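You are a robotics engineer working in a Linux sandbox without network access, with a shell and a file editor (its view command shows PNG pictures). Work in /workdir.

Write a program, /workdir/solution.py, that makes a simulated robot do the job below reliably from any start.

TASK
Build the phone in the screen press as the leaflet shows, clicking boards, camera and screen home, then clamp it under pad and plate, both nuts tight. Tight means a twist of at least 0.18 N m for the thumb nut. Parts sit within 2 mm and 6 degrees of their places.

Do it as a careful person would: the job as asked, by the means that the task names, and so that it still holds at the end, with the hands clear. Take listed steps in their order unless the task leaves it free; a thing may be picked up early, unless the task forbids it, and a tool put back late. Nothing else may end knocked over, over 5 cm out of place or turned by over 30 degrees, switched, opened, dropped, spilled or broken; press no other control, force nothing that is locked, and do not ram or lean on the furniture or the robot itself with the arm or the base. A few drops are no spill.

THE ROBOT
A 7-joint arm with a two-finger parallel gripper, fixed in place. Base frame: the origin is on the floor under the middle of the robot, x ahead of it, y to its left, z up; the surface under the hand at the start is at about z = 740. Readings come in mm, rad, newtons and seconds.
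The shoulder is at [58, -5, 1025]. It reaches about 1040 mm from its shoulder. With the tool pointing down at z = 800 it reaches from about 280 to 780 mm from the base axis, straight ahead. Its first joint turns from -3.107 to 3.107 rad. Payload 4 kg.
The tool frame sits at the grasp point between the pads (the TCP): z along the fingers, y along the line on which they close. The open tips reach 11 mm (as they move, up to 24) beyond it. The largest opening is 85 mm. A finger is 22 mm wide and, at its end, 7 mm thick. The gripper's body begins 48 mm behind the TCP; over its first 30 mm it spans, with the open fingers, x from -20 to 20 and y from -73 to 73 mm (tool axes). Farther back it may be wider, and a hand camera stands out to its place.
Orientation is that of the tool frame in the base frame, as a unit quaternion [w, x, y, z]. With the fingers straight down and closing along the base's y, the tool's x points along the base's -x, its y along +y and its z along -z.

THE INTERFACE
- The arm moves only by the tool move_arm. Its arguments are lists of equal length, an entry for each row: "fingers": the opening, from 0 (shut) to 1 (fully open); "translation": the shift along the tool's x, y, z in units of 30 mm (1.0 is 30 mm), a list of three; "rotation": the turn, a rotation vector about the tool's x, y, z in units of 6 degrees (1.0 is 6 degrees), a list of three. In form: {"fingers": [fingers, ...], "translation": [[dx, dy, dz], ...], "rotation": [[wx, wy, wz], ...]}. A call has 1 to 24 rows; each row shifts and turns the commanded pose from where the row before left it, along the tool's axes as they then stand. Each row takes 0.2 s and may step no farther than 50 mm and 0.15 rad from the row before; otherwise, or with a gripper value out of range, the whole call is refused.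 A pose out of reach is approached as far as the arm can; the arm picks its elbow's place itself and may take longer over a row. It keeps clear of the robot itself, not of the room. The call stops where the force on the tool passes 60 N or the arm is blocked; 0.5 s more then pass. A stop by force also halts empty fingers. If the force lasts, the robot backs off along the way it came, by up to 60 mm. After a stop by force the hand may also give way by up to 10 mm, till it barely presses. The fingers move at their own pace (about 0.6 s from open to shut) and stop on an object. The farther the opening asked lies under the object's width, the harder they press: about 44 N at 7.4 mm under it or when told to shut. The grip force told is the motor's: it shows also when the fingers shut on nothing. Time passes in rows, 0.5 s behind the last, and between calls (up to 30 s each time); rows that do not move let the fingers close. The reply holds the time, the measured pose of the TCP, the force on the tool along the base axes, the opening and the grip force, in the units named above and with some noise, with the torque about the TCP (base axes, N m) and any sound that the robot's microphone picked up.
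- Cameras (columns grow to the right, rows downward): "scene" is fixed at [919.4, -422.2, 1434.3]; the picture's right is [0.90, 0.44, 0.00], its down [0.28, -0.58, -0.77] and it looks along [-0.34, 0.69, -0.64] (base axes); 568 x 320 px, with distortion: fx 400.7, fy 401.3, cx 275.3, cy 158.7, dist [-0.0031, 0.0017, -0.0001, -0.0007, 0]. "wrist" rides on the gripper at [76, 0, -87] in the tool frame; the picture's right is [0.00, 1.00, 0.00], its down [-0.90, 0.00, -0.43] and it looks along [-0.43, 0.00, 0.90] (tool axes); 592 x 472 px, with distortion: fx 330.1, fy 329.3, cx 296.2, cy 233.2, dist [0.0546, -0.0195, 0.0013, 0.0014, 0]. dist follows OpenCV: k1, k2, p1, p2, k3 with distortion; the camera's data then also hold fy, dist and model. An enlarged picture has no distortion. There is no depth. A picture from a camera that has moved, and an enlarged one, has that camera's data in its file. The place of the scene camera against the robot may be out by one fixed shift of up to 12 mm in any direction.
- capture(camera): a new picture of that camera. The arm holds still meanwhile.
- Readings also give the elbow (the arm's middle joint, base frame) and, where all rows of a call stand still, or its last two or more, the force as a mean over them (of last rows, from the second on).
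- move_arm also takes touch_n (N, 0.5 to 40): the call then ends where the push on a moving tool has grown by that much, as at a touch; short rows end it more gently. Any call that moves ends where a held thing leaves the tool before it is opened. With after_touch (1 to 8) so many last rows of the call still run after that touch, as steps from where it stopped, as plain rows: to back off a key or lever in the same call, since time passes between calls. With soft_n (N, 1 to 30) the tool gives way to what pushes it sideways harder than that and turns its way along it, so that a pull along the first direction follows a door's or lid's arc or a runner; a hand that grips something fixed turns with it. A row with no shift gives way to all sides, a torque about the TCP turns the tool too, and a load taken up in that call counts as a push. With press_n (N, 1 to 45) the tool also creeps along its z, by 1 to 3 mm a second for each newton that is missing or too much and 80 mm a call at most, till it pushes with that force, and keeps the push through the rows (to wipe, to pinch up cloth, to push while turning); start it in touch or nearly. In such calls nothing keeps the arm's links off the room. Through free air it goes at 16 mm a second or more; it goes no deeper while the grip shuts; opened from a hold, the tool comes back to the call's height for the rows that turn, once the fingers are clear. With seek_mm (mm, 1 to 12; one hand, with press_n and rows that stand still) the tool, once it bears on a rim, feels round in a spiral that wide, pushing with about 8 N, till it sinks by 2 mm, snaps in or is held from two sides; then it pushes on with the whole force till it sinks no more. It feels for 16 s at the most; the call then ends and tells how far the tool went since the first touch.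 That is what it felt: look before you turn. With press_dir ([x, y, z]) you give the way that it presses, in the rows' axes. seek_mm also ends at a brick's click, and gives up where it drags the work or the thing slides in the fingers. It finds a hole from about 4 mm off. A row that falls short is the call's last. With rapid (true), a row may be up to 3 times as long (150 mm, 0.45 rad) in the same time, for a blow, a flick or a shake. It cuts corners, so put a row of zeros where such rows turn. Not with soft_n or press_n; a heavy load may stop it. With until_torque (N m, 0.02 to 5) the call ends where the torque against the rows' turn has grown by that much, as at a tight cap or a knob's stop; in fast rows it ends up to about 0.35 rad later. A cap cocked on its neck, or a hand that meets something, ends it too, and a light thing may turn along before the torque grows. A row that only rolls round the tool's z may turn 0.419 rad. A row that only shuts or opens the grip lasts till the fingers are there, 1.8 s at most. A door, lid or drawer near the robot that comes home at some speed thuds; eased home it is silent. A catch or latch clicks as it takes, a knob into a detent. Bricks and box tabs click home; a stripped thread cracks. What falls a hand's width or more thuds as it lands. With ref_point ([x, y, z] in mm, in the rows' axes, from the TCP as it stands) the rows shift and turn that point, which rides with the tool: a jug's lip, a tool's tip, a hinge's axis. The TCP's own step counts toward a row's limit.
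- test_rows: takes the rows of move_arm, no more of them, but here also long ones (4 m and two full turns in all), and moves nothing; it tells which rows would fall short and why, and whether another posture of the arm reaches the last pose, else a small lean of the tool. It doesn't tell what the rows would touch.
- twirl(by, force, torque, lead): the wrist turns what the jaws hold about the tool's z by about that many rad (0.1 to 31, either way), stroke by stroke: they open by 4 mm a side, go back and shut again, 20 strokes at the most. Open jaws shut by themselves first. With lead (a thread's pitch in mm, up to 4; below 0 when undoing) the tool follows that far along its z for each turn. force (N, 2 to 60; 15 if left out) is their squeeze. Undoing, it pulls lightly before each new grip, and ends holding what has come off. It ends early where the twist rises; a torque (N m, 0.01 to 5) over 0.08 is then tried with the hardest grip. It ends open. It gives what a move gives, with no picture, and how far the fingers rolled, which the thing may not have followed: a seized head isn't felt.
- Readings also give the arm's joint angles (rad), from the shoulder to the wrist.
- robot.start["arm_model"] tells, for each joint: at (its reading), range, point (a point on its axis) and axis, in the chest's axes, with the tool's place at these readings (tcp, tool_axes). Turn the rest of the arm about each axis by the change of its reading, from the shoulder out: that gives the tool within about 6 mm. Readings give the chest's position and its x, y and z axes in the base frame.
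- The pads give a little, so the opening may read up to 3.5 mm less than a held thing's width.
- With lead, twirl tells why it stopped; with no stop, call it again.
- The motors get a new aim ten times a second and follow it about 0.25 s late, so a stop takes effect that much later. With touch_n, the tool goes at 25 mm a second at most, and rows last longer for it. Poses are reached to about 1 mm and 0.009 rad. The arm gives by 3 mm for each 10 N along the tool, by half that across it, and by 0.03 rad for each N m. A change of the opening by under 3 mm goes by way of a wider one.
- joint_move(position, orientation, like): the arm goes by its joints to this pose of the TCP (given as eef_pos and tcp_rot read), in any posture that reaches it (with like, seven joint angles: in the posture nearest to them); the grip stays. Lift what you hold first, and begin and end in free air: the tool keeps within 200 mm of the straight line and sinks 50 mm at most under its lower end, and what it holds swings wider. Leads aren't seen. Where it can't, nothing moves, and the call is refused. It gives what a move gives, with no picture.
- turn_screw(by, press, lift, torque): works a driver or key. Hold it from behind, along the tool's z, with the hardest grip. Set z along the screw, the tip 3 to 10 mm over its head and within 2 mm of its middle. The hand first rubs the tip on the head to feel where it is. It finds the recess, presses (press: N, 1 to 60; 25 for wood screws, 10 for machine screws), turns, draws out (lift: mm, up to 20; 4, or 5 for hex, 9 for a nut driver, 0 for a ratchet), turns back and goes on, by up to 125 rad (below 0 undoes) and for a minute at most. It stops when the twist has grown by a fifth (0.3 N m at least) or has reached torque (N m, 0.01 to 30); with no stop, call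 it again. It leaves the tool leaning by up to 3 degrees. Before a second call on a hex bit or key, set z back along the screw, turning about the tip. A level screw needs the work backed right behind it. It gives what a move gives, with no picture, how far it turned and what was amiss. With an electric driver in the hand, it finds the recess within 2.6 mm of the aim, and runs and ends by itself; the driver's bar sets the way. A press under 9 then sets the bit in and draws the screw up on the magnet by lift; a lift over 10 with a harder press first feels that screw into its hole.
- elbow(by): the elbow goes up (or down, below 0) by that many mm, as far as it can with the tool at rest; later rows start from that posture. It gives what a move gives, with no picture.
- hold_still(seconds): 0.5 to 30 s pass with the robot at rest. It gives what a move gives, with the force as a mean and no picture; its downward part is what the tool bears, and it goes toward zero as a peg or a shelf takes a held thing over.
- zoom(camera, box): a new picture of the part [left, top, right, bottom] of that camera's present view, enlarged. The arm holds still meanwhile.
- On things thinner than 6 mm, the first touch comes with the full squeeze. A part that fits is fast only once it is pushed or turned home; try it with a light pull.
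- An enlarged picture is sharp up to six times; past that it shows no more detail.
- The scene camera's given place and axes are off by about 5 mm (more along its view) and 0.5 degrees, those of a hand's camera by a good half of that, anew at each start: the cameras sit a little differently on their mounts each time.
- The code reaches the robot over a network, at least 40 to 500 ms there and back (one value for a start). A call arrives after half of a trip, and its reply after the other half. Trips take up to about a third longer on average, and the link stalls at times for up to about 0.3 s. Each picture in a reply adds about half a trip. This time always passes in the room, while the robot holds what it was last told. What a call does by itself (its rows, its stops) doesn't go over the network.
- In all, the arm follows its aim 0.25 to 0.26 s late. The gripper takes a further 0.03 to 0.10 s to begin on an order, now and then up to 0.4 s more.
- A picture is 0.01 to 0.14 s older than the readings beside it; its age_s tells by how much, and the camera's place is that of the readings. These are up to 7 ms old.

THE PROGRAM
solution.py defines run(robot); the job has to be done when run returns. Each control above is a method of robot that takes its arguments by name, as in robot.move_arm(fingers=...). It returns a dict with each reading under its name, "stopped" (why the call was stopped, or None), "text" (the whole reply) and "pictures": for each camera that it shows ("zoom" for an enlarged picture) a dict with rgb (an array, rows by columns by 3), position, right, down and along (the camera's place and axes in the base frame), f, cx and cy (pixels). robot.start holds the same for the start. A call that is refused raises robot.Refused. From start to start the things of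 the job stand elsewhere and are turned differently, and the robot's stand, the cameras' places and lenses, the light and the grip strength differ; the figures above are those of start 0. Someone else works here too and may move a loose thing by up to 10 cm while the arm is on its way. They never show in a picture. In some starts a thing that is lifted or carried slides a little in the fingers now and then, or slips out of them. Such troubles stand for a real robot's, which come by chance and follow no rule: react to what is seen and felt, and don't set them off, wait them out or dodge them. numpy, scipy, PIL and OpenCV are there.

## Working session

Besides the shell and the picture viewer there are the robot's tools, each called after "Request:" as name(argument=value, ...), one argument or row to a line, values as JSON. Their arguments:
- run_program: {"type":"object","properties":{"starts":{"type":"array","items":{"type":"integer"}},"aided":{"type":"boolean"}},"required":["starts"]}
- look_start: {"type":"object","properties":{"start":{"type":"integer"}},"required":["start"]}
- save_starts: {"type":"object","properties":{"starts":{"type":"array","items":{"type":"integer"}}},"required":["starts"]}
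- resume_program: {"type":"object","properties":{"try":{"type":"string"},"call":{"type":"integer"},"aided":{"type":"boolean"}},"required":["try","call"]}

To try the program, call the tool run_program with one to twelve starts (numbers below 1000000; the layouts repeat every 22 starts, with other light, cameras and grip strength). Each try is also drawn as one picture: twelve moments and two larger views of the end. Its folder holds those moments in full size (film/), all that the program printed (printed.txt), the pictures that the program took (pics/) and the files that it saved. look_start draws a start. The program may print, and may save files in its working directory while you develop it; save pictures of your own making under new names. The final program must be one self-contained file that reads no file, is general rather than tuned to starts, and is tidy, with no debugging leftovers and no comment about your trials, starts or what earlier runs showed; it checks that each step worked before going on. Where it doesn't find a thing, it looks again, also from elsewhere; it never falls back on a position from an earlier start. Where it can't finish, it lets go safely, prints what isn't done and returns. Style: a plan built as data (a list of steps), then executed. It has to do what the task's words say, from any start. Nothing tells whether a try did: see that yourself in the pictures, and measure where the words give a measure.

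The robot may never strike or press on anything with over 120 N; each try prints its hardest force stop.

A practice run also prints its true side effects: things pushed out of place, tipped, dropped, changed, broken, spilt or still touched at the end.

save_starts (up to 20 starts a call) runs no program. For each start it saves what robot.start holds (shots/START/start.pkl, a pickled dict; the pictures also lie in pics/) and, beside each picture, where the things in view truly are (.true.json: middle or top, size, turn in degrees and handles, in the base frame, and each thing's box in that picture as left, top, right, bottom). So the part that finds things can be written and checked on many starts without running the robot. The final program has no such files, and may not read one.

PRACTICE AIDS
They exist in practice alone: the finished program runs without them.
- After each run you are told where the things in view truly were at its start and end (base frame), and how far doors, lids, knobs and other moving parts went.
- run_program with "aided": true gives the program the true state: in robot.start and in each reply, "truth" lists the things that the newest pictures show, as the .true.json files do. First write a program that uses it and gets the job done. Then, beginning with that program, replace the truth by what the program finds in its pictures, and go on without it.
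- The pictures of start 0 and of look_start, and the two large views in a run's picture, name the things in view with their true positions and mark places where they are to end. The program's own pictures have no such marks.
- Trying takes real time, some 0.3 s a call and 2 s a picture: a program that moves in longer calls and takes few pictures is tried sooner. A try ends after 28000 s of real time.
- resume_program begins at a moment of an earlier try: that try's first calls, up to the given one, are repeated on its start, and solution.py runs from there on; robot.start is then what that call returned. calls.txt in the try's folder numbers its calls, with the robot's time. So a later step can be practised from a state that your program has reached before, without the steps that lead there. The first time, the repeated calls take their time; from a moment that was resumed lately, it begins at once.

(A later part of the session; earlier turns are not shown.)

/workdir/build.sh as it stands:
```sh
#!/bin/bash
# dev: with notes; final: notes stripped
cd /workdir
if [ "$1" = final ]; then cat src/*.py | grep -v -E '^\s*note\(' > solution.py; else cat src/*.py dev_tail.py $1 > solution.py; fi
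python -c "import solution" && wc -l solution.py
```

```bash
cd /workdir && cat src/70_hands.py
```

```text
# --------------------------------------------------------------------- hands

SQUEEZE = 5.5
SPREAD = 8.0
NUT_WAIST = 11.0


@dataclass
class Grip:
    """A way to hold a thing: its pose in the tool frame and its width between the pads.

    `rest` is the way up in which it is set down when it is only being moved. With
    `play`, the thing may prove that much wider; `skew` is the angle by which the
    closing fingers swing it round first.
    """
    hold: np.ndarray
    width: float
    rest: np.ndarray
    cost: float = 0.0
    play: float = 0.0
    skew: float = 0.0

    def tool(self, pose):
        return pose @ inverse(self.hold)

    def swung(self, pose):
        pivot = carry(self.tool(pose), Z * tip_depth(self.width))
        return shift(*pivot) @ turn(Z, self.skew) @ shift(*-pivot) @ pose

    def skewed(self, skew):
        angle = math.radians(abs(skew))
        return replace(self, skew=skew, play=self.width * (1 / math.cos(angle) - 1) + 2 * PAD_HALF_WIDTH * math.tan(angle))

    @property
    def opening(self):
        return min(self.width + self.play + SPREAD, FULL_GAP)


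def flat_grips(model, depths, leans=(0,)):
    """Grips across a flat thing, with the fingertips that far down its sides, the best first."""
    grips = []
    for quarter, lean, (rank, depth) in itertools.product(range(4), leans, enumerate(depths)):
        length, width = model.size[quarter % 2], model.size[(quarter + 1) % 2]
        angle = math.radians(lean)
        low_corner = PAD_HALF_WIDTH * math.cos(angle) * np.clip(lean / 25, -0.8, 0.8)
        height = model.size[2] - depth + PAD_HALF_WIDTH * abs(math.sin(angle))
        shifts = (0, 4.3, -4.3) if length < 30 else length * np.array([0, 0.15, -0.15, 0.3, -0.3])
        for along in shifts if width + SPREAD < FULL_GAP else ():
            tool = (shift(z=height) @ pointing_down(90 * quarter) @ shift(x=along + low_corner) @ turn(Y, lean)
                    @ shift(z=-tip_depth(width)))
            grips.append(Grip(inverse(tool), width, np.eye(4), rank + abs(lean) / 10 + 6 * abs(along) / length))
    return sorted(grips, key=lambda grip: grip.cost)


def nut_grip(nut, spin_angle, lean, past=3.5):
    """A grip across the nut's head, with the fingertips `past` its middle."""
    width = nut.size[0]
    tool = shift(z=NUT_WAIST) @ pointing_down(spin_angle) @ turn(Y, lean) @ shift(z=past - tip_depth(width))
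    return Grip(inverse(tool), width, np.eye(4))


def resting(model, pose):
    """That way up, standing on the origin."""
    return shift(*-flat(model.middle(pose))) @ shift(z=-carry(pose, model.hull())[:, 2].min()) @ pose


def righting_grips(nut, pose):
    """Grips of a nut that lies that way, those first that set it down most nearly upright."""
    grips = []
    for spin_angle, lean in itertools.product(range(0, 360, 12), range(-180, 180, 8)):
        grip = nut_grip(nut, spin_angle, lean, 4.5)
        tool = grip.tool(pose)
        slant, sideways = tilt_of(tool @ FLIP), abs(math.degrees(math.asin(tool[2, 1])))
        if slant > 52 or sideways > 26:
            continue
        for last in {float(np.clip(lean, -most + 8, most)) for most in (54, 46, 38)}:
            cost = max(abs(lean - last) - 10, 0) / 5 + (slant + abs(last)) / 30 + sideways / 6
            grips.append(replace(grip, rest=resting(nut, pointing_down(0) @ turn(Y, last) @ grip.hold), cost=cost))
    return sorted(grips, key=lambda grip: grip.cost)


def snatching_grips(nut, pose):
    """Grips that take a nut from any side, just as it lies."""
    grips, hull = [], carry(pose, nut.hull())
    for heading, lean, past in itertools.product(range(0, 360, 15), (0, 15, 25, 35, 45), (6, 3)):
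        across = carry(turn(Z, -heading), hull)[:, 1]
        width = np.ptp(across)
        waist = carry(pose, Z * NUT_WAIST)
        off_centre = (across.min() + across.max()) / 2 - carry(turn(Z, -heading), waist)[1]
        tool = (shift(*waist) @ pointing_down(heading) @ shift(y=off_centre) @ turn(Y, lean)
                @ shift(z=past - tip_depth(width)))
        grips.append(Grip(inverse(tool) @ pose, nut.size[2], resting(nut, pose), lean / 10 - past / 3, width - nut.size[2]))
    return sorted(grips, key=lambda grip: grip.cost)


def outline_of(model, pose, border=6.0):
    half = model.size[:2] / 2 + border
    return carry(pose, corners((-half[0], half[0]), (-half[1], half[1]), (0, model.size[2])))


class Hands:
    """Picks things up and puts them down."""

    def __init__(self, arm, bench, eyes):
        self.arm, self.bench, self.eyes = arm, bench, eyes
        self.held = self.grip = None

    def room(self, grip, pose, relief, opening):
        """How far the hand stays above everything while it shuts on or lets go of a thing there."""
        tool = grip.tool(pose)
        if not self.arm.reaches(tool):
            return -math.inf
        hands = [hand_points(gap) for gap in spaced(grip.width, opening, 9)]
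        return min(relief.clearance(carry(tool, points), margins + 1.2) for points, margins in hands)

    def can_pick(self, thing, grip, relief):
        return self.room(grip, grip.swung(thing.pose), relief, grip.opening) > 0.3

    def pick(self, thing, grip):
        arm = self.arm
        tool = grip.tool(grip.swung(thing.pose))
        upward = unit(Z - tool[:3, 1] * tool[2, 1])
        arm.set_gap(grip.opening)
        arm.travel(shift(*(12 * upward)) @ tool, self.bench.relief(), headroom=4)
        view = self.eyes.snap(outline_of(thing.model, thing.pose))
        pose, quality = fit_level(thing.model, thing.pose, [view], 2.0)
        note('  pick', thing.name, 'q', quality, 'moved', difference(thing.pose, pose)[:3], 'skew', grip.skew, 'slant', tilt_of(tool @ FLIP), 'cost', grip.cost)
        if quality > 0.2:
            thing.pose, thing.doubted = pose, False
        elif not thing.doubted:
            thing.doubted = True
            raise Trouble(f"the {thing.name} is no longer where it was seen")
        tool = grip.tool(grip.swung(thing.pose))
        if arm.line(shift(*(0.8 * upward)) @ tool, touch_n=4)["stopped"]:
            raise Trouble(f"the fingers met something beside the {thing.name}")
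        arm.settle(tool, across=0.9, upright=0.3)
        arm.set_gap(grip.width - SQUEEZE)
        change = difference(grip.hold, inverse(arm.pose) @ grip.swung(thing.pose)) * (1, 0, 1, 0, 1, 0)
        self.held, thing.fitted, thing.grounded = thing, False, False
        self.grip = Grip(nudged(grip.hold, change), np.clip(arm.gap, grip.width, grip.width + grip.play), grip.rest)
        note('   closed', arm.gap, arm.grip, change[:3], arm.force)
        self.check_grip()
        arm.rise(8)
        self.check_grip()

    def holds(self):
        return self.held is not None and abs(self.arm.gap - self.grip.width) < 2.5 and self.arm.grip > 5

    def check_grip(self):
        if not self.holds():
            raise Trouble(f"the {self.held.name} is not in the fingers")
        self.held.pose = self.lie()

    def lie(self):
        """The present pose of the held thing."""
        return self.arm.pose @ self.grip.hold

    def bring(self, target, height):
        """Carry the held thing to a point above the target."""
        thing = self.held
        try:
            self.arm.travel(shift(z=height) @ self.grip.tool(target), self.bench.relief(thing),
                            carry(self.grip.hold, thing.model.hull()), headroom=4)
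        finally:
            thing.pose = self.lie()
        self.check_grip()

    def gauge(self):
        """See how the held thing really sits in the fingers."""
        thing = self.held
        view = self.eyes.snap(outline_of(thing.model, thing.pose, 9))
        slides = [shift(*(self.arm.pose[:3, 0] * along)) @ thing.pose for along in (0, 3, -3, 6, -6)]
        results = [fit(thing.model, start, [view], 2.0, 0.2, 2.0) for start in slides]
        pose, quality = max(results, key=lambda result: result[1] - 0.1 * (result is not results[0]))
        note('   gauge q', quality, difference(self.grip.hold, inverse(self.arm.pose) @ pose) * (1, 1, 1, 57, 57, 57), against_truth(thing, pose))
        if quality > 0.2:
            thing.pose, self.grip.hold = pose, inverse(self.arm.pose) @ pose

    def let_go(self):
        self.held.pose = self.lie()
        self.arm.set_gap(self.grip.width + 5)
        self.held = self.grip = None
        self.arm.back_off(12)

    def resting_place(self, thing, grip, spots, relief):
        """A pose on one of the spots in which a thing held that way can be let go, or None."""
        round_thing = isinstance(thing.model, Nut)
        for spot in spots:
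            rests = [spot @ turn(Z, angle) @ grip.rest for angle in range(0, 360, 30 if round_thing else 180)]
            for rest in sorted(rests, key=lambda pose: angle_between(pose, thing.pose)):
                if self.room(grip, rest, relief, grip.width + 5) > (-1.5 if round_thing else -0.5):
                    return rest
        return None

    def set_down(self, rest):
        self.bring(rest, 9)
        self.arm.touch_down(16)
        self.let_go()

    def relocate(self, thing, grips):
        """Move the thing to a free place with the first grip that will do; tells whether one did."""
        relief, spots = self.bench.relief(thing), self.bench.free_spots(thing)
        for grip in grips:
            if self.can_pick(thing, grip, relief) and (rest := self.resting_place(thing, grip, spots, relief)) is not None:
                note('  aside', thing.name, 'to', desc(inverse(self.bench.board) @ rest))
                self.pick(thing, grip)
                self.set_down(rest)
                thing.pose = level_pose(flat(thing.middle) + Z * spots[0][2, 3], yaw_of(rest))
                return True
        return False

    def drag_free(self, thing, grips):
        """Slide a thing a little way off from what it lies against; tells whether that was worth trying."""
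        arm, relief = self.arm, self.bench.relief(thing)
        for distance, angle in itertools.product((5, 8, 11, 14), range(0, 360, 45)):
            way = carry(turn(Z, yaw_of(thing.pose) + angle), X)
            moved = replace(thing, pose=shift(*(way * distance)) @ thing.pose)
            if (relief.clearance(carry(moved.pose, thing.model.hull()), -1) > -0.6
                    and any(self.can_pick(moved, grip, relief) for grip in grips)):
                note('  drag', thing.name, distance, angle)
                self.touch(thing.pose @ shift(z=thing.model.size[2]), 4)
                arm.line(shift(*(way * (distance + 3))) @ arm.aim, step=3, rest=1)
                arm.back_off(15)
                thing.pose = moved.pose
                return True
        return False

    def move_aside(self, thing):
        """Put a thing in a free place, level and easy to reach; a nut is turned toward upright."""
        model = thing.model
        if isinstance(model, Nut):
            return self.relocate(thing, righting_grips(model, thing.pose) + snatching_grips(model, thing.pose))
        depths = (model.size[2] - 1.3, 3.0, 2.5)
        grips = flat_grips(model, depths, (0, 15, -15, 25, -25, 35, 45))
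        return (self.relocate(thing, grips) or self.drag_free(thing, flat_grips(model, depths[1:2]))
                or self.relocate(thing, (grip.skewed(skew) for skew in (12, -12, 22, -22, 32, -32) for grip in grips)))

    def lower(self, target, start, slack):
        """Lower the held thing onto the target, feeling round for its seat; tells whether it got there."""
        arm = self.arm
        tool = self.grip.tool(target)
        arm.settle(shift(z=start) @ tool, across=0.25, upright=0.8)
        self.check_grip()
        arm.touch_down(start + 3)
        note('   down', carry(inverse(target), place_of(self.lie())), 'slack', slack, arm.force)
        for radius in (1.1, 1.8):
            if self.lie()[2, 3] - target[2, 3] < slack:
                break
            middle = shift(z=arm.pose[2, 3] - 2 - tool[2, 3]) @ tool
            ring = [shift(*carry(turn(Z, angle), radius * X)) @ middle for angle in range(0, 420, 30)]
            arm.follow([middle, *ring, middle])
            note('   ring', carry(inverse(target), place_of(self.lie())), arm.force)
        return self.lie()[2, 3] - target[2, 3] < slack

    def touch(self, spot, force):
        """Set the shut fingers on a spot with that force; gives the force reading in free air."""
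        arm = self.arm
        arm.set_gap(0)
        tools = [shift(*(place_of(spot) + Z * tip_depth(0))) @ pointing_down(yaw_of(spot) + 90 * k) for k in range(4)]
        tool = min(tools, key=lambda pose: angle_between(pose, arm.aim) + 999 * (not arm.reaches(pose)))
        arm.travel(shift(z=7) @ tool, self.bench.relief(), headroom=3)
        rest_force = arm.rest_force()
        if not arm.touch_down(12):
            raise Trouble("the fingers felt nothing where they were to push")
        arm.bear(force, rest_force)
        return rest_force

    def push(self, spot, force):
        """Push on a spot, rubbing if it stands proud; gives how far above it the fingers came to rest."""
        arm = self.arm
        rest_force = self.touch(spot, 3)
        note('   touch', arm.tip() - place_of(spot), arm.force, arm.snaps)
        if arm.tip()[2] - spot[2, 3] > 0.9:
            middle = arm.aim
            for way in (X, Y):
                arm.follow([shift(*(spot[:3, :3] @ way * reach)) @ middle for reach in (1, 2, 3, 1, -1, -3, -1, 0)])
                note('   rub', arm.tip() - place_of(spot), arm.force, arm.snaps)
        arm.bear(force, rest_force)
        height = arm.tip()[2] - spot[2, 3]
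        note('   push', arm.tip() - place_of(spot), arm.force, arm.snaps)
        arm.back_off(8)
        return height
```

```bash
cd /workdir && cat src/80_job.py dev_tail.py
```

```text
# ------------------------------------------------------------------ the plan

@dataclass(frozen=True)
class Step:
    """One step of the leaflet.

    `place` is where the thing belongs on the thing named by `on`, `depths` how
    far down its sides it may be gripped, `start` the height from which it is
    lowered by feel, and `pushes` the spots on it that are then pushed.
    """
    action: str
    thing: str = None
    on: str = "housing"
    place: tuple = None
    depths: tuple = (2.95,)
    start: float = 4.5
    slack: float = 0.6
    pushes: tuple = ((0, 0, PART_HEIGHT),)
    clicks: bool = False

    def __str__(self):
        return self.action.replace("_", " ") + (f" ({self.thing})" if self.thing else "")


SCREEN_TOP = PRESS_TOP + 10.1
PLATE_TOP = SCREEN_TOP + 16
NUT_ON_STUD = STUD_TOP - 1.6
TORQUE = 0.25

PLAN = [
    Step("get_bearings"),
    Step("seat", "housing", "press", (0, 0, PRESS_TOP), depths=(3.6,), start=6, slack=1.0, pushes=((-8, 0, FLOOR),)),
    Step("seat", "main board", place=(41.85, -8.15, FLOOR), clicks=True),
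    Step("seat", "card reader", place=(32.65, 20.4, FLOOR)),
    Step("seat", "camera", place=(51.4, 20.4, FLOOR), clicks=True),
    Step("seat", "charging board", place=(-49.75, 1.85, FLOOR), clicks=True),
    Step("seat", "motor", place=(-49.75, 21.1, FLOOR)),
    Step("seat", "speaker", place=(-49.75, -19.45, FLOOR)),
    Step("seat", "battery", place=(-8.05, 0, FLOOR)),
    Step("seat", "screen", place=(0, 0, RIM_TOP), depths=(3.4,), slack=1.5, pushes=((-40, 0, 4.8), (40, 0, 4.8)),
         clicks=True),
    Step("seat", "pad", "press", (0, 0, SCREEN_TOP), depths=(5.5, 4.5), slack=1.5, pushes=()),
    Step("seat", "plate", "press", (0, 0, SCREEN_TOP + 8), depths=(6,), start=18, slack=1.5, pushes=()),
    Step("run_down", "nut 1", "press", (-STUD_X, 0, NUT_ON_STUD), start=4, slack=0.8),
    Step("run_down", "nut 2", "press", (STUD_X, 0, NUT_ON_STUD), start=4, slack=0.8),
    Step("tighten"),
]

# The order of the first looks: what may lie on top of other things comes before them.
THINGS = ["battery", "main board", "housing", "screen", "plate", "charging board", "camera", "card reader",
          "motor", "speaker", "pad", "nut 1", "nut 2"]
TRIES = 6


class Job:
    """Carries out the steps, and raises Trouble for one that did not work."""

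    def __init__(self, robot):
        self.arm, self.bench = Arm(robot), Bench(THINGS)
        self.eyes = Eyes(robot, self.arm, self.bench)
        self.finder = Finder(robot, self.arm, self.bench, self.eyes)
        self.hands = Hands(self.arm, self.bench, self.eyes)
        self.things = self.bench.things
        self.done = set()
        self.clicked = set()

    def get_bearings(self, step):
        self.finder.get_bearings()

    def places(self, step):
        """The poses in which the thing is in its place."""
        model = self.things[step.thing].model
        period = 30 if isinstance(model, Nut) else 180 if model.symmetric else 360
        return [self.things[step.on].pose @ shift(*step.place) @ turn(Z, angle) for angle in range(0, 360, period)]

    def nearest_place(self, step, pose):
        return min(self.places(step), key=lambda place: angle_between(place, pose))

    def near_place(self, step, pose, across, upright):
        miss = difference(self.nearest_place(step, pose), pose)
        return np.linalg.norm(miss[:2]) < across and abs(miss[2]) < upright and abs(math.degrees(miss[5])) < 3 * across

    def direct_way(self, step):
        """The best grip that both picks the thing up and puts it in place: grip, pose and lack of finger room."""
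        thing, hands = self.things[step.thing], self.hands
        if isinstance(thing.model, Nut):
            grips = [nut_grip(thing.model, angle, 0) for angle in range(0, 360, 30)] if thing.grounded else []
        elif step.on == "press":
            grips = flat_grips(thing.model, step.depths, (0, 15, -15)) if tilt_of(thing.pose) < 12 else []
        else:
            grips = flat_grips(thing.model, step.depths) if thing.grounded else []
        relief, ways = self.bench.relief(thing), []
        for grip in [grip for grip in grips if hands.can_pick(thing, grip, relief)][:12]:
            for place in self.places(step):
                lack = max(-hands.room(grip, place, relief, grip.width + 5), 0)
                if lack < 3:
                    wrist = abs(self.arm.posture(grip.tool(place))[6])
                    ways.append((grip.cost + 3 * lack + angle_between(thing.pose, place) / 200 + wrist / 4,
                                 grip, place, lack))
        return min(ways, key=lambda way: way[0])[1:] if ways else None

    def clear_away(self, thing, depth=0):
        """Take a thing out of the way or out of an awkward place, and before it whatever hinders that."""
        for other in self.bench.lying_on(thing):
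            if not other.fitted and depth < 3:
                self.finder.find(other)
                self.clear_away(other, depth + 1)
        if not self.hands.move_aside(thing):
            neighbours = [other for other in self.bench.known(thing) if not other.fitted
                          and np.linalg.norm(other.middle - thing.middle) < thing.model.radius + other.model.radius + 25]
            if depth > 1 or not neighbours:
                raise Trouble(f"there is no way to grip the {thing.name}")
            other = min(neighbours, key=lambda other: np.linalg.norm(other.middle - thing.middle) + other.model.radius)
            self.finder.find(other)
            self.clear_away(other, depth + 1)
        self.finder.find(thing)

    def fetch(self, step):
        """Pick the thing up and hold it over its place; gives that place and the lack of finger room there."""
        thing = self.things[step.thing]
        for _ in range(6):
            if on_top := [other for other in self.bench.lying_on(thing) if not other.fitted]:
                self.finder.find(on_top[0])
                if on_top[0] in self.bench.lying_on(thing):
                    self.clear_away(on_top[0], 1)
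                self.finder.find(thing)
            elif way := self.direct_way(step):
                break
            else:
                self.clear_away(thing)
        else:
            raise Trouble(f"the {thing.name} does not come to lie in a way that suits")
        grip, place, lack = way
        self.hands.pick(thing, grip)
        self.hands.bring(place, step.start + 4.5)
        self.hands.gauge()
        base = self.things[step.on]
        view = self.eyes.snap(outline_of(base.model, base.pose))
        view = view.without([thing] + [other for other in self.bench.higher(base, base.pose) if other.fitted])
        pose, quality = fit_level(base.model, base.pose, [view], 2.5)
        note('   base', base.name, 'q', quality, difference(base.pose, pose)[[0, 1, 5]] * (1, 1, 57), 'lack', lack)
        if quality > 0.4 and base is not self.bench.press:
            place, base.pose = pose @ inverse(base.pose) @ place, pose
        return place, lack

    def seat(self, step):
        thing, arm = self.things[step.thing], self.arm
        self.finder.find(thing)
        snaps = arm.snaps
        try:
            if not self.near_place(step, thing.pose, 1.3, 1.0):
                self.clicked.discard(thing)
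                place, lack = self.fetch(step)
                self.hands.lower(place, step.start, step.slack + lack)
                self.hands.let_go()
            place = self.nearest_place(step, thing.pose)
            for force in (8, 18, 30):
                heights = [self.hands.push(place @ shift(*spot), force) for spot in step.pushes]
                if any(abs(height) > 2.0 for height in heights):
                    raise Trouble(f"the {thing.name} does not lie flat in its place")
                silent = step.clicks and arm.snaps == snaps and thing not in self.clicked
                if not silent and all(height < 0.9 for height in heights):
                    break
            else:
                raise Trouble(f"the {thing.name} does not go home")
        finally:
            if arm.snaps > snaps:
                self.clicked.add(thing)
        thing.pose, thing.fitted = place, True
        self.check_assembly(step)

    def check_assembly(self, latest):
        """Look at all that shows in the press; a step whose thing is out of place has to be done again."""
        views = self.finder.review()
        steps = [step for step in PLAN if step.action == "seat" and (step in self.done or step is latest)]
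        for step in steps:
            thing = self.things[step.thing]
            on_top = [other for other in self.bench.lying_on(thing) if other.fitted]
            if any(other.model.radius > 0.8 * thing.model.radius for other in on_top):
                continue
            pose, quality = fit_level(thing.model, thing.pose, [view.without(on_top) for view in views], 2.5)
            note('   check', thing.name, 'q', quality, difference(self.nearest_place(step, pose), pose)[[0, 1, 5]] * (1, 1, 57)) if step is latest or quality < 0.3 or thing.name == 'housing' else None
            if quality > 0.22 and self.near_place(step, pose, 1.5, 1.0):
                thing.pose = pose
            elif not on_top and not (self.finder.inspect(thing, thing.pose, 5)
                                     and self.near_place(step, thing.pose, 1.7, 1.5)):
                thing.fitted = False
                self.done.discard(step)
        if not self.things[latest.thing].fitted:
            raise Trouble(f"the {latest.thing} is not in its place")

    def height_on_stud(self, step):
        """How high the nut's underside is on the press, or None if it is not seen on its stud."""
        nut, press = self.things[step.thing], self.bench.press
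        views = self.eyes.look(nut.middle, 24)
        starts = [press.pose @ shift(step.place[0], 0, z) for z in np.arange(PLATE_TOP, STUD_TOP + 1, 2)]
        pose, quality = max((fit(nut.model, start, views, 1.5, 5, 3) for start in starts), key=lambda result: result[1])
        x, y, z = carry(inverse(press.pose), place_of(pose))
        note('   nut on stud q', quality, np.array([x, y, z - PLATE_TOP]), tilt_of(pose), against_truth(nut, pose))
        if quality < SURE or math.hypot(x - step.place[0], y) > 3 or tilt_of(pose) > 8:
            return None
        nut.pose = level_pose(place_of(pose), yaw_of(press.pose))
        return z

    def turn_nut(self, nut, angle, torque):
        """Grip the nut on its stud and turn it; gives the angle turned and whether the torque was reached."""
        arm, grip = self.arm, nut_grip(nut.model, 0, 0)
        tool = grip.tool(level_pose(place_of(nut.pose), yaw_of(arm.aim @ FLIP)))
        if not self.hands.held:
            if np.linalg.norm(place_of(tool) - place_of(arm.aim)) > 6:
                tool = grip.tool(nut.pose @ turn(Z, -90))
                arm.set_gap(grip.opening + 2)
                arm.travel(shift(z=14) @ tool, self.bench.relief(), headroom=4)
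                if arm.line(tool, touch_n=5)["stopped"]:
                    raise Trouble(f"the fingers met something beside the {nut.name}")
            arm.settle(tool, across=0.3)
        self.hands.held = self.hands.grip = None
        turned, reached = arm.twirl(angle, torque)
        nut.pose = shift(z=-turned / (2 * math.pi) * THREAD_PITCH) @ nut.pose
        return turned, reached

    def run_down(self, step):
        """Start the nut on its stud and turn it down to just above the plate."""
        nut, press = self.things[step.thing], self.bench.press
        self.finder.find(nut)
        if np.linalg.norm(flat(place_of(nut.pose) - carry(press.pose, step.place))) > 4:
            place, _ = self.fetch(step)
            if not self.hands.lower(place, step.start, step.slack):
                raise Trouble(f"the {nut.name} does not settle on its stud")
            nut.pose = level_pose(place_of(self.hands.lie()), yaw_of(press.pose))
            self.turn_nut(nut, 4 * math.pi, 0.08)
            self.arm.rise(20)
        for _ in range(4):
            height = self.height_on_stud(step)
            if height is None:
                raise Trouble(f"the {nut.name} is not on its stud")
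            if height < PLATE_TOP + 1.3:
                nut.fitted = True
                return
            left = (height - PLATE_TOP - 0.6) / THREAD_PITCH * 2 * math.pi
            while left > 1:
                turned, reached = self.turn_nut(nut, min(left, 31), 0.08)
                left = 0 if reached or turned < 0.5 else left - turned
            self.arm.rise(20)
        raise Trouble(f"the {nut.name} does not go down its stud")

    def tighten(self, step):
        """Tighten the nuts by turns, until neither gives any more."""
        steps = [step for step in PLAN if step.action == "run_down"]
        for torque in (0.08, 0.16) + (TORQUE,) * 4:
            results = []
            for step in steps:
                results.append(self.turn_nut(self.things[step.thing], 12, torque))
                self.arm.rise(20)
            if torque == TORQUE and all(reached and turned < 0.6 for turned, reached in results):
                break
        else:
            raise Trouble("the nuts do not come tight")
        self.finder.review()
        for step in steps:
            height = self.height_on_stud(step)
            if height is None or height > PLATE_TOP + 1.0:
                self.done.discard(step)
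                raise Trouble(f"the {step.thing} is not down on the plate")

    def free_hand(self):
        """Put down what is still held, and rise clear."""
        arm, hands = self.arm, self.hands
        thing = hands.held
        arm.aim = arm.pose
        if hands.holds():
            arm.rise(6)
            rest = hands.resting_place(thing, hands.grip, self.bench.free_spots(thing), self.bench.relief(thing))
            if rest is None:
                arm.touch_down(80)
                hands.let_go()
            else:
                hands.set_down(rest)
        elif thing is not None:
            ground = self.bench.relief(thing).heights(thing.middle[None])[0]
            thing.pose = level_pose((*thing.middle[:2], ground), yaw_of(thing.pose))
            hands.held = hands.grip = None
        arm.rise(15)

    def attempt(self, action, *arguments):
        """Tells whether the action went through."""
        try:
            action(*arguments)
        except Exception as error:
            print(f"{arguments[0] if arguments else 'letting go'}: {error}")
            note(traceback.format_exc()) if not isinstance(error, Trouble) else None
            return False
        return True

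    def withdraw(self):
        self.attempt(self.free_hand)
        if self.bench.leaflet is not None:
            self.arm.open_clear(self.bench.relief())
            self.arm.travel(self.bench.board @ shift(0, -90, 230) @ pointing_down(-90), self.bench.relief())


def run(robot):
    job = Job(robot)
    tries = dict.fromkeys(PLAN, TRIES)
    while (step := next((step for step in PLAN if step not in job.done), None)) and tries[step]:
        tries[step] -= 1
        note('==', step, clock())
        if job.attempt(getattr(job, step.action), step):
            job.done.add(step)
        else:
            any(job.attempt(job.free_hand) for _ in range(3))
    job.attempt(job.withdraw)
    left = [str(step) for step in PLAN if step not in job.done]
    print("Not done: " + ", ".join(left) if left else "The phone is built and clamped.")


# ---- dev
import traceback
NAMES={'phone housing':'housing','card reader':'card reader','loudspeaker':'speaker','vibration motor':'motor','phone battery':'battery','foam pad':'pad','pressure plate':'plate','main board':'main board','charging board':'charging board','selfie camera':'camera','new screen':'screen','thumb nut':'nut','screen press':'press','blue job board':'board'}
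np.set_printoptions(precision=2,suppress=True,linewidth=170)
DEV=dict(truth=[],time=0,calls=0,pics=0)
def note(*a): print(*[round(float(x),2) if isinstance(x,(float,np.floating)) else x for x in a])
def desc(pose): return f"{place_of(pose)} yaw {yaw_of(pose):.1f} tilt {tilt_of(pose):.1f}"
def brief(r):
    keys=('time','eef_pos','tcp_rot','contact_force','wrist_torque','finger_gap','finger_force','joint angles','elbow','chest','mean force','truth','joints allow')
    return ' | '.join(l for l in r['text'].split('\n') if l and not l.startswith(keys))[:300]
def clock(): return f"t={DEV['time']:.0f} calls={DEV['calls']} pics={DEV['pics']}"
def against_truth(thing,pose):
    T=[t for t in DEV['truth'] if NAMES.get(t['name'])==thing.name.rstrip(' 12')]
    if not T: return f'at {thing.model.middle(pose).round(1)} tilt {tilt_of(pose):.0f}'
    m=thing.model.middle(pose); t=min(T,key=lambda t:np.linalg.norm(m-t['centre']))
    return f"err {(m-t['centre']).round(1)} yaw {0 if 'nut' in thing.name else wrap(yaw_of(pose)-t['yaw'],180 if thing.model.symmetric else 360):.0f} tilt {tilt_of(pose):.0f}/{t['tilt']}"
class Spy:
    def __init__(s,r): s.r=r; s.start=r.start; s.Refused=r.Refused
    def __getattr__(s,n):
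        def call(**k):
            o=getattr(s.r,n)(**k); DEV['calls']+=1; DEV['time']=o.get('time',DEV['time'])
            if n in('zoom','capture'): DEV['truth']=o.get('truth',[]); DEV['pics']+=1
            b=brief(o)
            if n=='move_arm' and ('heard' in b or o['stopped'] and 'touch_n' not in k or 'left' in b or 'reach' in b): print('    !',DEV['calls'],b)
            return o
        return call
_run=run
def run(robot):
    _run(Spy(robot)); print(clock())
```

```bash
cd /workdir && ./build.sh
```

```text
2019 solution.py
```

Request:
run_program(
  starts=[4,0,2],
  aided=true,
)

```text
start 4: the program ran to its end; ended at 1706 s after 1003 calls; force stops 0; side effects: none; picture: runs/018_start4/film.png
truly, at the start (base frame, mm): phone housing middle [467.0, 523.0, 749.0], turned -45.0 degrees; card reader middle [651.0, 78.0, 756.0], turned -45.0 degrees; loudspeaker middle [636.0, 170.0, 756.0], turned -45.0 degrees; vibration motor middle [672.0, 134.0, 756.0], turned -45.0 degrees; phone battery middle [351.0, 329.0, 751.0], turned -15.0 degrees; foam pad middle [849.0, 203.0, 750.0], turned -123.0 degrees; pressure plate middle [484.0, 251.0, 757.0], turned -45.0 degrees; main board middle [210.0, 491.0, 743.0], turned -43.0 degrees; charging board middle [580.0, 148.0, 756.0], turned -45.0 degrees; selfie camera middle [615.0, 113.0, 756.0], turned -45.0 degrees; new screen middle [404.0, 461.0, 753.0], turned -45.0 degrees; thumb nut middle [651.0, 215.0, 754.0], turned -88.0 degrees; thumb nut middle [780.0, 293.0, 751.0], turned -167.0 degrees; blue job board middle [548.0, 315.0, 746.0], turned -45.0 degrees; screen press middle [576.0, 343.0, 773.0], turned -45.0 degrees
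truly, at the end (base frame, mm): phone housing middle [576.0, 343.0, 769.0], turned -45.0 degrees; foam pad middle [576.0, 343.0, 780.0], turned 135.0 degrees; pressure plate middle [576.0, 343.0, 788.0], turned -45.0 degrees; new screen middle [576.0, 343.0, 773.0], turned -45.0 degrees; thumb nut middle [518.0, 401.0, 800.0], turned -170.0 degrees; thumb nut middle [634.0, 285.0, 800.0], turned 98.0 degrees; blue job board middle [548.0, 314.0, 746.0], turned -45.0 degrees; screen press middle [576.0, 343.0, 773.0], turned -45.0 degrees; screen leaflet middle [683.0, 577.0, 873.0], turned -39.0 degrees
   gauge q 0.73 [-0.18 -0.14 -0.02 -0.03 -1.16  0.02] err [-0.2 -0.7 -0.7] yaw 0 tilt 1/0
   base press q 0.64 [-0.17 -0.05 -0.06] lack 0
   down [-0.33  0.27 -0.67] slack 0.8 [ 0.5 -0.4  0.2]
   twirl 12.57 0.08 fingers rolled: 12.566 | strokes: 5 ['fingers rolled']
   nut on stud q 0.63 [81.9  -0.28  4.38] 0.32 err [-0.4 -0.7  0.6] yaw 0 tilt 0/0
   twirl 23.77 0.08 fingers rolled: 16.057 | strokes: 6 ['fingers rolled']
   twirl 7.72 0.08 fingers rolled: 7.714 | strokes: 4 ['fingers rolled']
   nut on stud q 0.61 [82.27 -0.34  0.29] 0.81 err [-0.2 -1.   0.5] yaw 0 tilt 1/0
== tighten t=1349 calls=820 pics=159
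   twirl 12 0.08 fingers rolled: 3.526 | strokes: 4 | stopped: it has come off its thread and is still held ['fingers rolled']
   twirl 12 0.08 fingers rolled: 0.489 | strokes: 2 | stopped: the twist at the wrist rose to the torque asked for ['fingers rolled']
   twirl 12 0.16 fingers rolled: 0.471 | strokes: 2 | stopped: the twist at the wrist rose to the torque asked for ['fingers rolled']
   twirl 12 0.16 fingers rolled: 0.035 | strokes: 2 | stopped: the twist at the wrist rose to the torque asked for ['fingers rolled']
   twirl 12 0.25 fingers rolled: 0.192 | strokes: 2 | stopped: it has come off its thread and is still held ['fingers rolled']
   twirl 12 0.25 fingers rolled: 0.384 | strokes: 2 | stopped: the twist at the wrist rose to the torque asked for ['fingers rolled']
   twirl 12 0.25 fingers rolled: 0.367 | strokes: 2 | stopped: the twist at the wrist rose to the torque asked for ['fingers rolled']
   twirl 12 0.25 fingers rolled: 2.286 | strokes: 3 | stopped: the twist at the wrist rose to the torque asked for ['fingers rolled']
   twirl 12 0.25 fingers rolled: 0.768 | strokes: 2 | stopped: the twist at the wrist rose to the torque asked for ['fingers rolled']
   twirl 12 0.25 fingers rolled: 0.035 | strokes: 2 | stopped: the twist at the wrist rose to the torque asked for ['fingers rolled']
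   twirl 12 0.25 fingers rolled: 0.192 | strokes: 2 | stopped: the twist at the wrist rose to the torque asked for ['fingers rolled']
   twirl 12 0.25 fingers rolled: 0.192 | strokes: 2 | stopped: the twist at the wrist rose to the torque asked for ['fingers rolled']
  review press q 0.77 [-0.2  -0.42  0.   -0.    0.   -0.05]
   nut on stud q 0.6 [-81.64   0.34   0.17] 0.71 err [ 0.3 -1.   0.4] yaw 0 tilt 1/0
   nut on stud q 0.61 [82.23 -0.26 -0.33] 0.64 err [-0.4 -1.4 -0.1] yaw 0 tilt 1/0
The phone is built and clamped.
t=1706 calls=1003 pics=165

start 0: the program ran to its end; ended at 1790 s after 876 calls; force stops 0; side effects: none; picture: runs/018_start0/film.png
truly, at the start (base frame, mm): phone housing middle [537.0, 453.0, 749.0], turned -45.0 degrees; card reader middle [721.0, 7.0, 756.0], turned -45.0 degrees; loudspeaker middle [707.0, 99.0, 756.0], turned -45.0 degrees; vibration motor middle [742.0, 64.0, 756.0], turned -45.0 degrees; phone battery middle [438.0, 437.0, 758.0], turned 47.0 degrees; foam pad middle [902.0, 181.0, 749.0], turned 26.0 degrees; pressure plate middle [555.0, 180.0, 757.0], turned -45.0 degrees; main board middle [494.0, 354.0, 758.0], turned 127.0 degrees; charging board middle [651.0, 78.0, 756.0], turned -45.0 degrees; selfie camera middle [686.0, 42.0, 756.0], turned -45.0 degrees; new screen middle [475.0, 390.0, 753.0], turned -45.0 degrees; thumb nut middle [693.0, -53.0, 752.0], turned 141.0 degrees; thumb nut middle [672.0, 373.0, 754.0], turned -174.0 degrees; blue job board middle [619.0, 244.0, 746.0], turned -45.0 degrees; screen press middle [647.0, 272.0, 773.0], turned -45.0 degrees
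truly, at the end (base frame, mm): phone housing middle [648.0, 272.0, 769.0], turned -45.0 degrees; foam pad middle [648.0, 273.0, 780.0], turned -45.0 degrees; pressure plate middle [647.0, 271.0, 788.0], turned -45.0 degrees; new screen middle [648.0, 272.0, 773.0], turned -45.0 degrees; thumb nut middle [705.0, 214.0, 800.0], turned 4.0 degrees; thumb nut middle [589.0, 330.0, 800.0], turned 135.0 degrees; blue job board middle [619.0, 244.0, 746.0], turned -45.0 degrees; screen press middle [647.0, 272.0, 773.0], turned -45.0 degrees; screen leaflet middle [801.0, 499.0, 873.0], turned -42.0 degrees
pics=135
  look nut 2 q 0.74 err [-0.6 -0.1  0.5] yaw 0 tilt 91/90
  aside nut 2 to [ 277.28 -111.58    6.84] yaw -30.0 tilt 6.0
  pick nut 2 q 0.72 moved [ 0.14 -0.01 -0.  ] skew 0.0 slant 39.49 cost 2.85
   closed 24.8 17.4 [0.19 0.   0.16] [ 0.02 -0.05 -0.15]
  look nut 2 q 0.65 err [-0.2 -1.2 -0.1] yaw 0 tilt 3/0
       level q 0.62 dz 0.1 tilt 3.26 err [ 0.2 -0.9  0. ] yaw 0 tilt 0/0
  pick nut 2 q 0.79 moved [-0.14 -0.19  0.  ] skew 0.0 slant 0.0 cost 0.0
   closed 26.9 25.9 [0.39 0.   0.62] [-0.61  0.38  1.19]
   gauge q 0.47 [-0.27  0.7  -0.01  0.02 -0.46 -0.01] err [-0.5 -0.5 -1.3] yaw 0 tilt 0/0
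   base press q 0.48 [-0.69  0.13 -0.1 ] lack 0
   down [ 0.01 -0.31 -0.39] slack 0.8 [ 1.3 -0.6  0.3]
   twirl 12.57 0.08 fingers rolled: 12.566 | strokes: 6 ['fingers rolled']
   nut on stud q 0.63 [81.83 -0.15  4.52] 0.66 err [-0.4  0.   0.7] yaw 0 tilt 1/0
   twirl 24.65 0.08 fingers rolled: 16.057 | strokes: 6 ['fingers rolled']
   twirl 8.6 0.08 fingers rolled: 8.587 | strokes: 4 ['fingers rolled']
   nut on stud q 0.61 [82.36 -0.3   0.21] 0.58 err [-0.2 -0.4  0.3] yaw 0 tilt 1/0
== tighten t=1507 calls=753 pics=147
   twirl 12 0.08 fingers rolled: 2.356 | strokes: 3 | stopped: the twist at the wrist rose to the torque asked for ['fingers rolled']
   twirl 12 0.08 fingers rolled: 0.192 | strokes: 2 | stopped: the twist at the wrist rose to the torque asked for ['fingers rolled']
   twirl 12 0.16 fingers rolled: 0.716 | strokes: 2 | stopped: the twist at the wrist rose to the torque asked for ['fingers rolled']
   twirl 12 0.16 fingers rolled: 0.559 | strokes: 2 | stopped: the twist at the wrist rose to the torque asked for ['fingers rolled']
   twirl 12 0.25 fingers rolled: 0.297 | strokes: 2 | stopped: the twist at the wrist rose to the torque asked for ['fingers rolled']
   twirl 12 0.25 fingers rolled: 1.728 | strokes: 4 | stopped: the twist at the wrist rose to the torque asked for ['fingers rolled']
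   twirl 12 0.25 fingers rolled: 0.367 | strokes: 2 | stopped: the twist at the wrist rose to the torque asked for ['fingers rolled']
   twirl 12 0.25 fingers rolled: 0.035 | strokes: 2 | stopped: the twist at the wrist rose to the torque asked for ['fingers rolled']
  review press q 0.75 [-0.15 -0.16  0.    0.   -0.   -0.01]
   nut on stud q 0.59 [-81.95  -0.01   0.13] 0.56 err [-0.2 -0.1  0.3] yaw 0 tilt 1/0
   nut on stud q 0.61 [82.19 -0.4  -0.41] 0.72 err [-0.5 -0.5 -0.3] yaw 0 tilt 1/0
The phone is built and clamped.
t=1790 calls=876 pics=153

start 2: the program ran to its end; ended at 2602 s after 2088 calls; force stops 0; side effects: none; picture: runs/018_start2/film.png
truly, at the start (base frame, mm): phone housing middle [467.0, 453.0, 749.0], turned -45.0 degrees; card reader middle [651.0, 7.0, 756.0], turned -45.0 degrees; loudspeaker middle [636.0, 99.0, 756.0], turned -45.0 degrees; vibration motor middle [672.0, 64.0, 756.0], turned -45.0 degrees; phone battery middle [392.0, 468.0, 756.0], turned -115.0 degrees; foam pad middle [854.0, 124.0, 750.0], turned 1.0 degrees; pressure plate middle [484.0, 180.0, 757.0], turned -45.0 degrees; main board middle [447.0, 358.0, 758.0], turned -164.0 degrees; charging board middle [580.0, 78.0, 756.0], turned -45.0 degrees; selfie camera middle [615.0, 42.0, 756.0], turned -45.0 degrees; new screen middle [404.0, 390.0, 753.0], turned -45.0 degrees; thumb nut middle [598.0, 7.0, 754.0], turned -149.0 degrees; thumb nut middle [678.0, 320.0, 752.0], turned -14.0 degrees
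truly, at the end (base frame, mm): phone housing middle [575.0, 271.0, 769.0], turned -44.0 degrees; foam pad middle [574.0, 271.0, 780.0], turned -44.0 degrees; pressure plate middle [574.0, 270.0, 788.0], turned -44.0 degrees; new screen middle [575.0, 271.0, 773.0], turned -44.0 degrees; thumb nut middle [516.0, 328.0, 800.0], turned 102.0 degrees; thumb nut middle [634.0, 214.0, 800.0], turned 56.0 degrees; blue job board middle [548.0, 245.0, 746.0], turned -45.0 degrees; screen press middle [575.0, 271.0, 773.0], turned -44.0 degrees; screen leaflet middle [725.0, 508.0, 873.0], turned -45.0 degrees
eld ['fingers rolled']
   twirl 12 0.25 fingers rolled: 0.367 | strokes: 1 | stopped: it has come off its thread and is still held ['fingers rolled']
   twirl 12 0.25 fingers rolled: 0.017 | strokes: 1 | stopped: it has come off its thread and is still held ['fingers rolled']
   twirl 12 0.25 fingers rolled: 0.192 | strokes: 1 | stopped: it has come off its thread and is still held ['fingers rolled']
   twirl 12 0.25 fingers rolled: 0.035 | strokes: 1 | stopped: it has come off its thread and is still held ['fingers rolled']
   twirl 12 0.25 heard: snap | fingers rolled: 0.192 | strokes: 1 | stopped: it has come off its thread and is still held ['fingers rolled']
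    ! 1871 heard: pop
   twirl 12 0.25 fingers rolled: 0.192 | strokes: 1 | stopped: it has come off its thread and is still held ['fingers rolled']
tighten: the nuts do not come tight
== tighten t=2366 calls=1878 pics=155
   twirl 12 0.08 fingers rolled: 0.017 | strokes: 2 | stopped: it has come off its thread and is still held ['fingers rolled']
   twirl 12 0.08 fingers rolled: 0.017 | strokes: 1 | stopped: it has come off its thread and is still held ['fingers rolled']
   twirl 12 0.16 fingers rolled: 0.192 | strokes: 1 | stopped: it has come off its thread and is still held ['fingers rolled']
   twirl 12 0.16 fingers rolled: 0.017 | strokes: 1 | stopped: it has come off its thread and is still held ['fingers rolled']
   twirl 12 0.25 fingers rolled: 0.192 | strokes: 1 | stopped: it has come off its thread and is still held ['fingers rolled']
   twirl 12 0.25 fingers rolled: 0.192 | strokes: 1 | stopped: it has come off its thread and is still held ['fingers rolled']
   twirl 12 0.25 fingers rolled: 0.192 | strokes: 1 | stopped: it has come off its thread and is still held ['fingers rolled']
   twirl 12 0.25 fingers rolled: 0.192 | strokes: 1 | stopped: it has come off its thread and is still held ['fingers rolled']
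   twirl 12 0.25 fingers rolled: 0.192 | strokes: 1 | stopped: it has come off its thread and is still held ['fingers rolled']
   twirl 12 0.25 fingers rolled: 0.017 | strokes: 1 | stopped: it has come off its thread and is still held ['fingers rolled']
   twirl 12 0.25 fingers rolled: 0.175 | strokes: 1 | stopped: it has come off its thread and is still held ['fingers rolled']
   twirl 12 0.25 fingers rolled: 0.192 | strokes: 1 | stopped: it has come off its thread and is still held ['fingers rolled']
tighten: the nuts do not come tight
Not done: tighten
t=2602 calls=2088 pics=155
```

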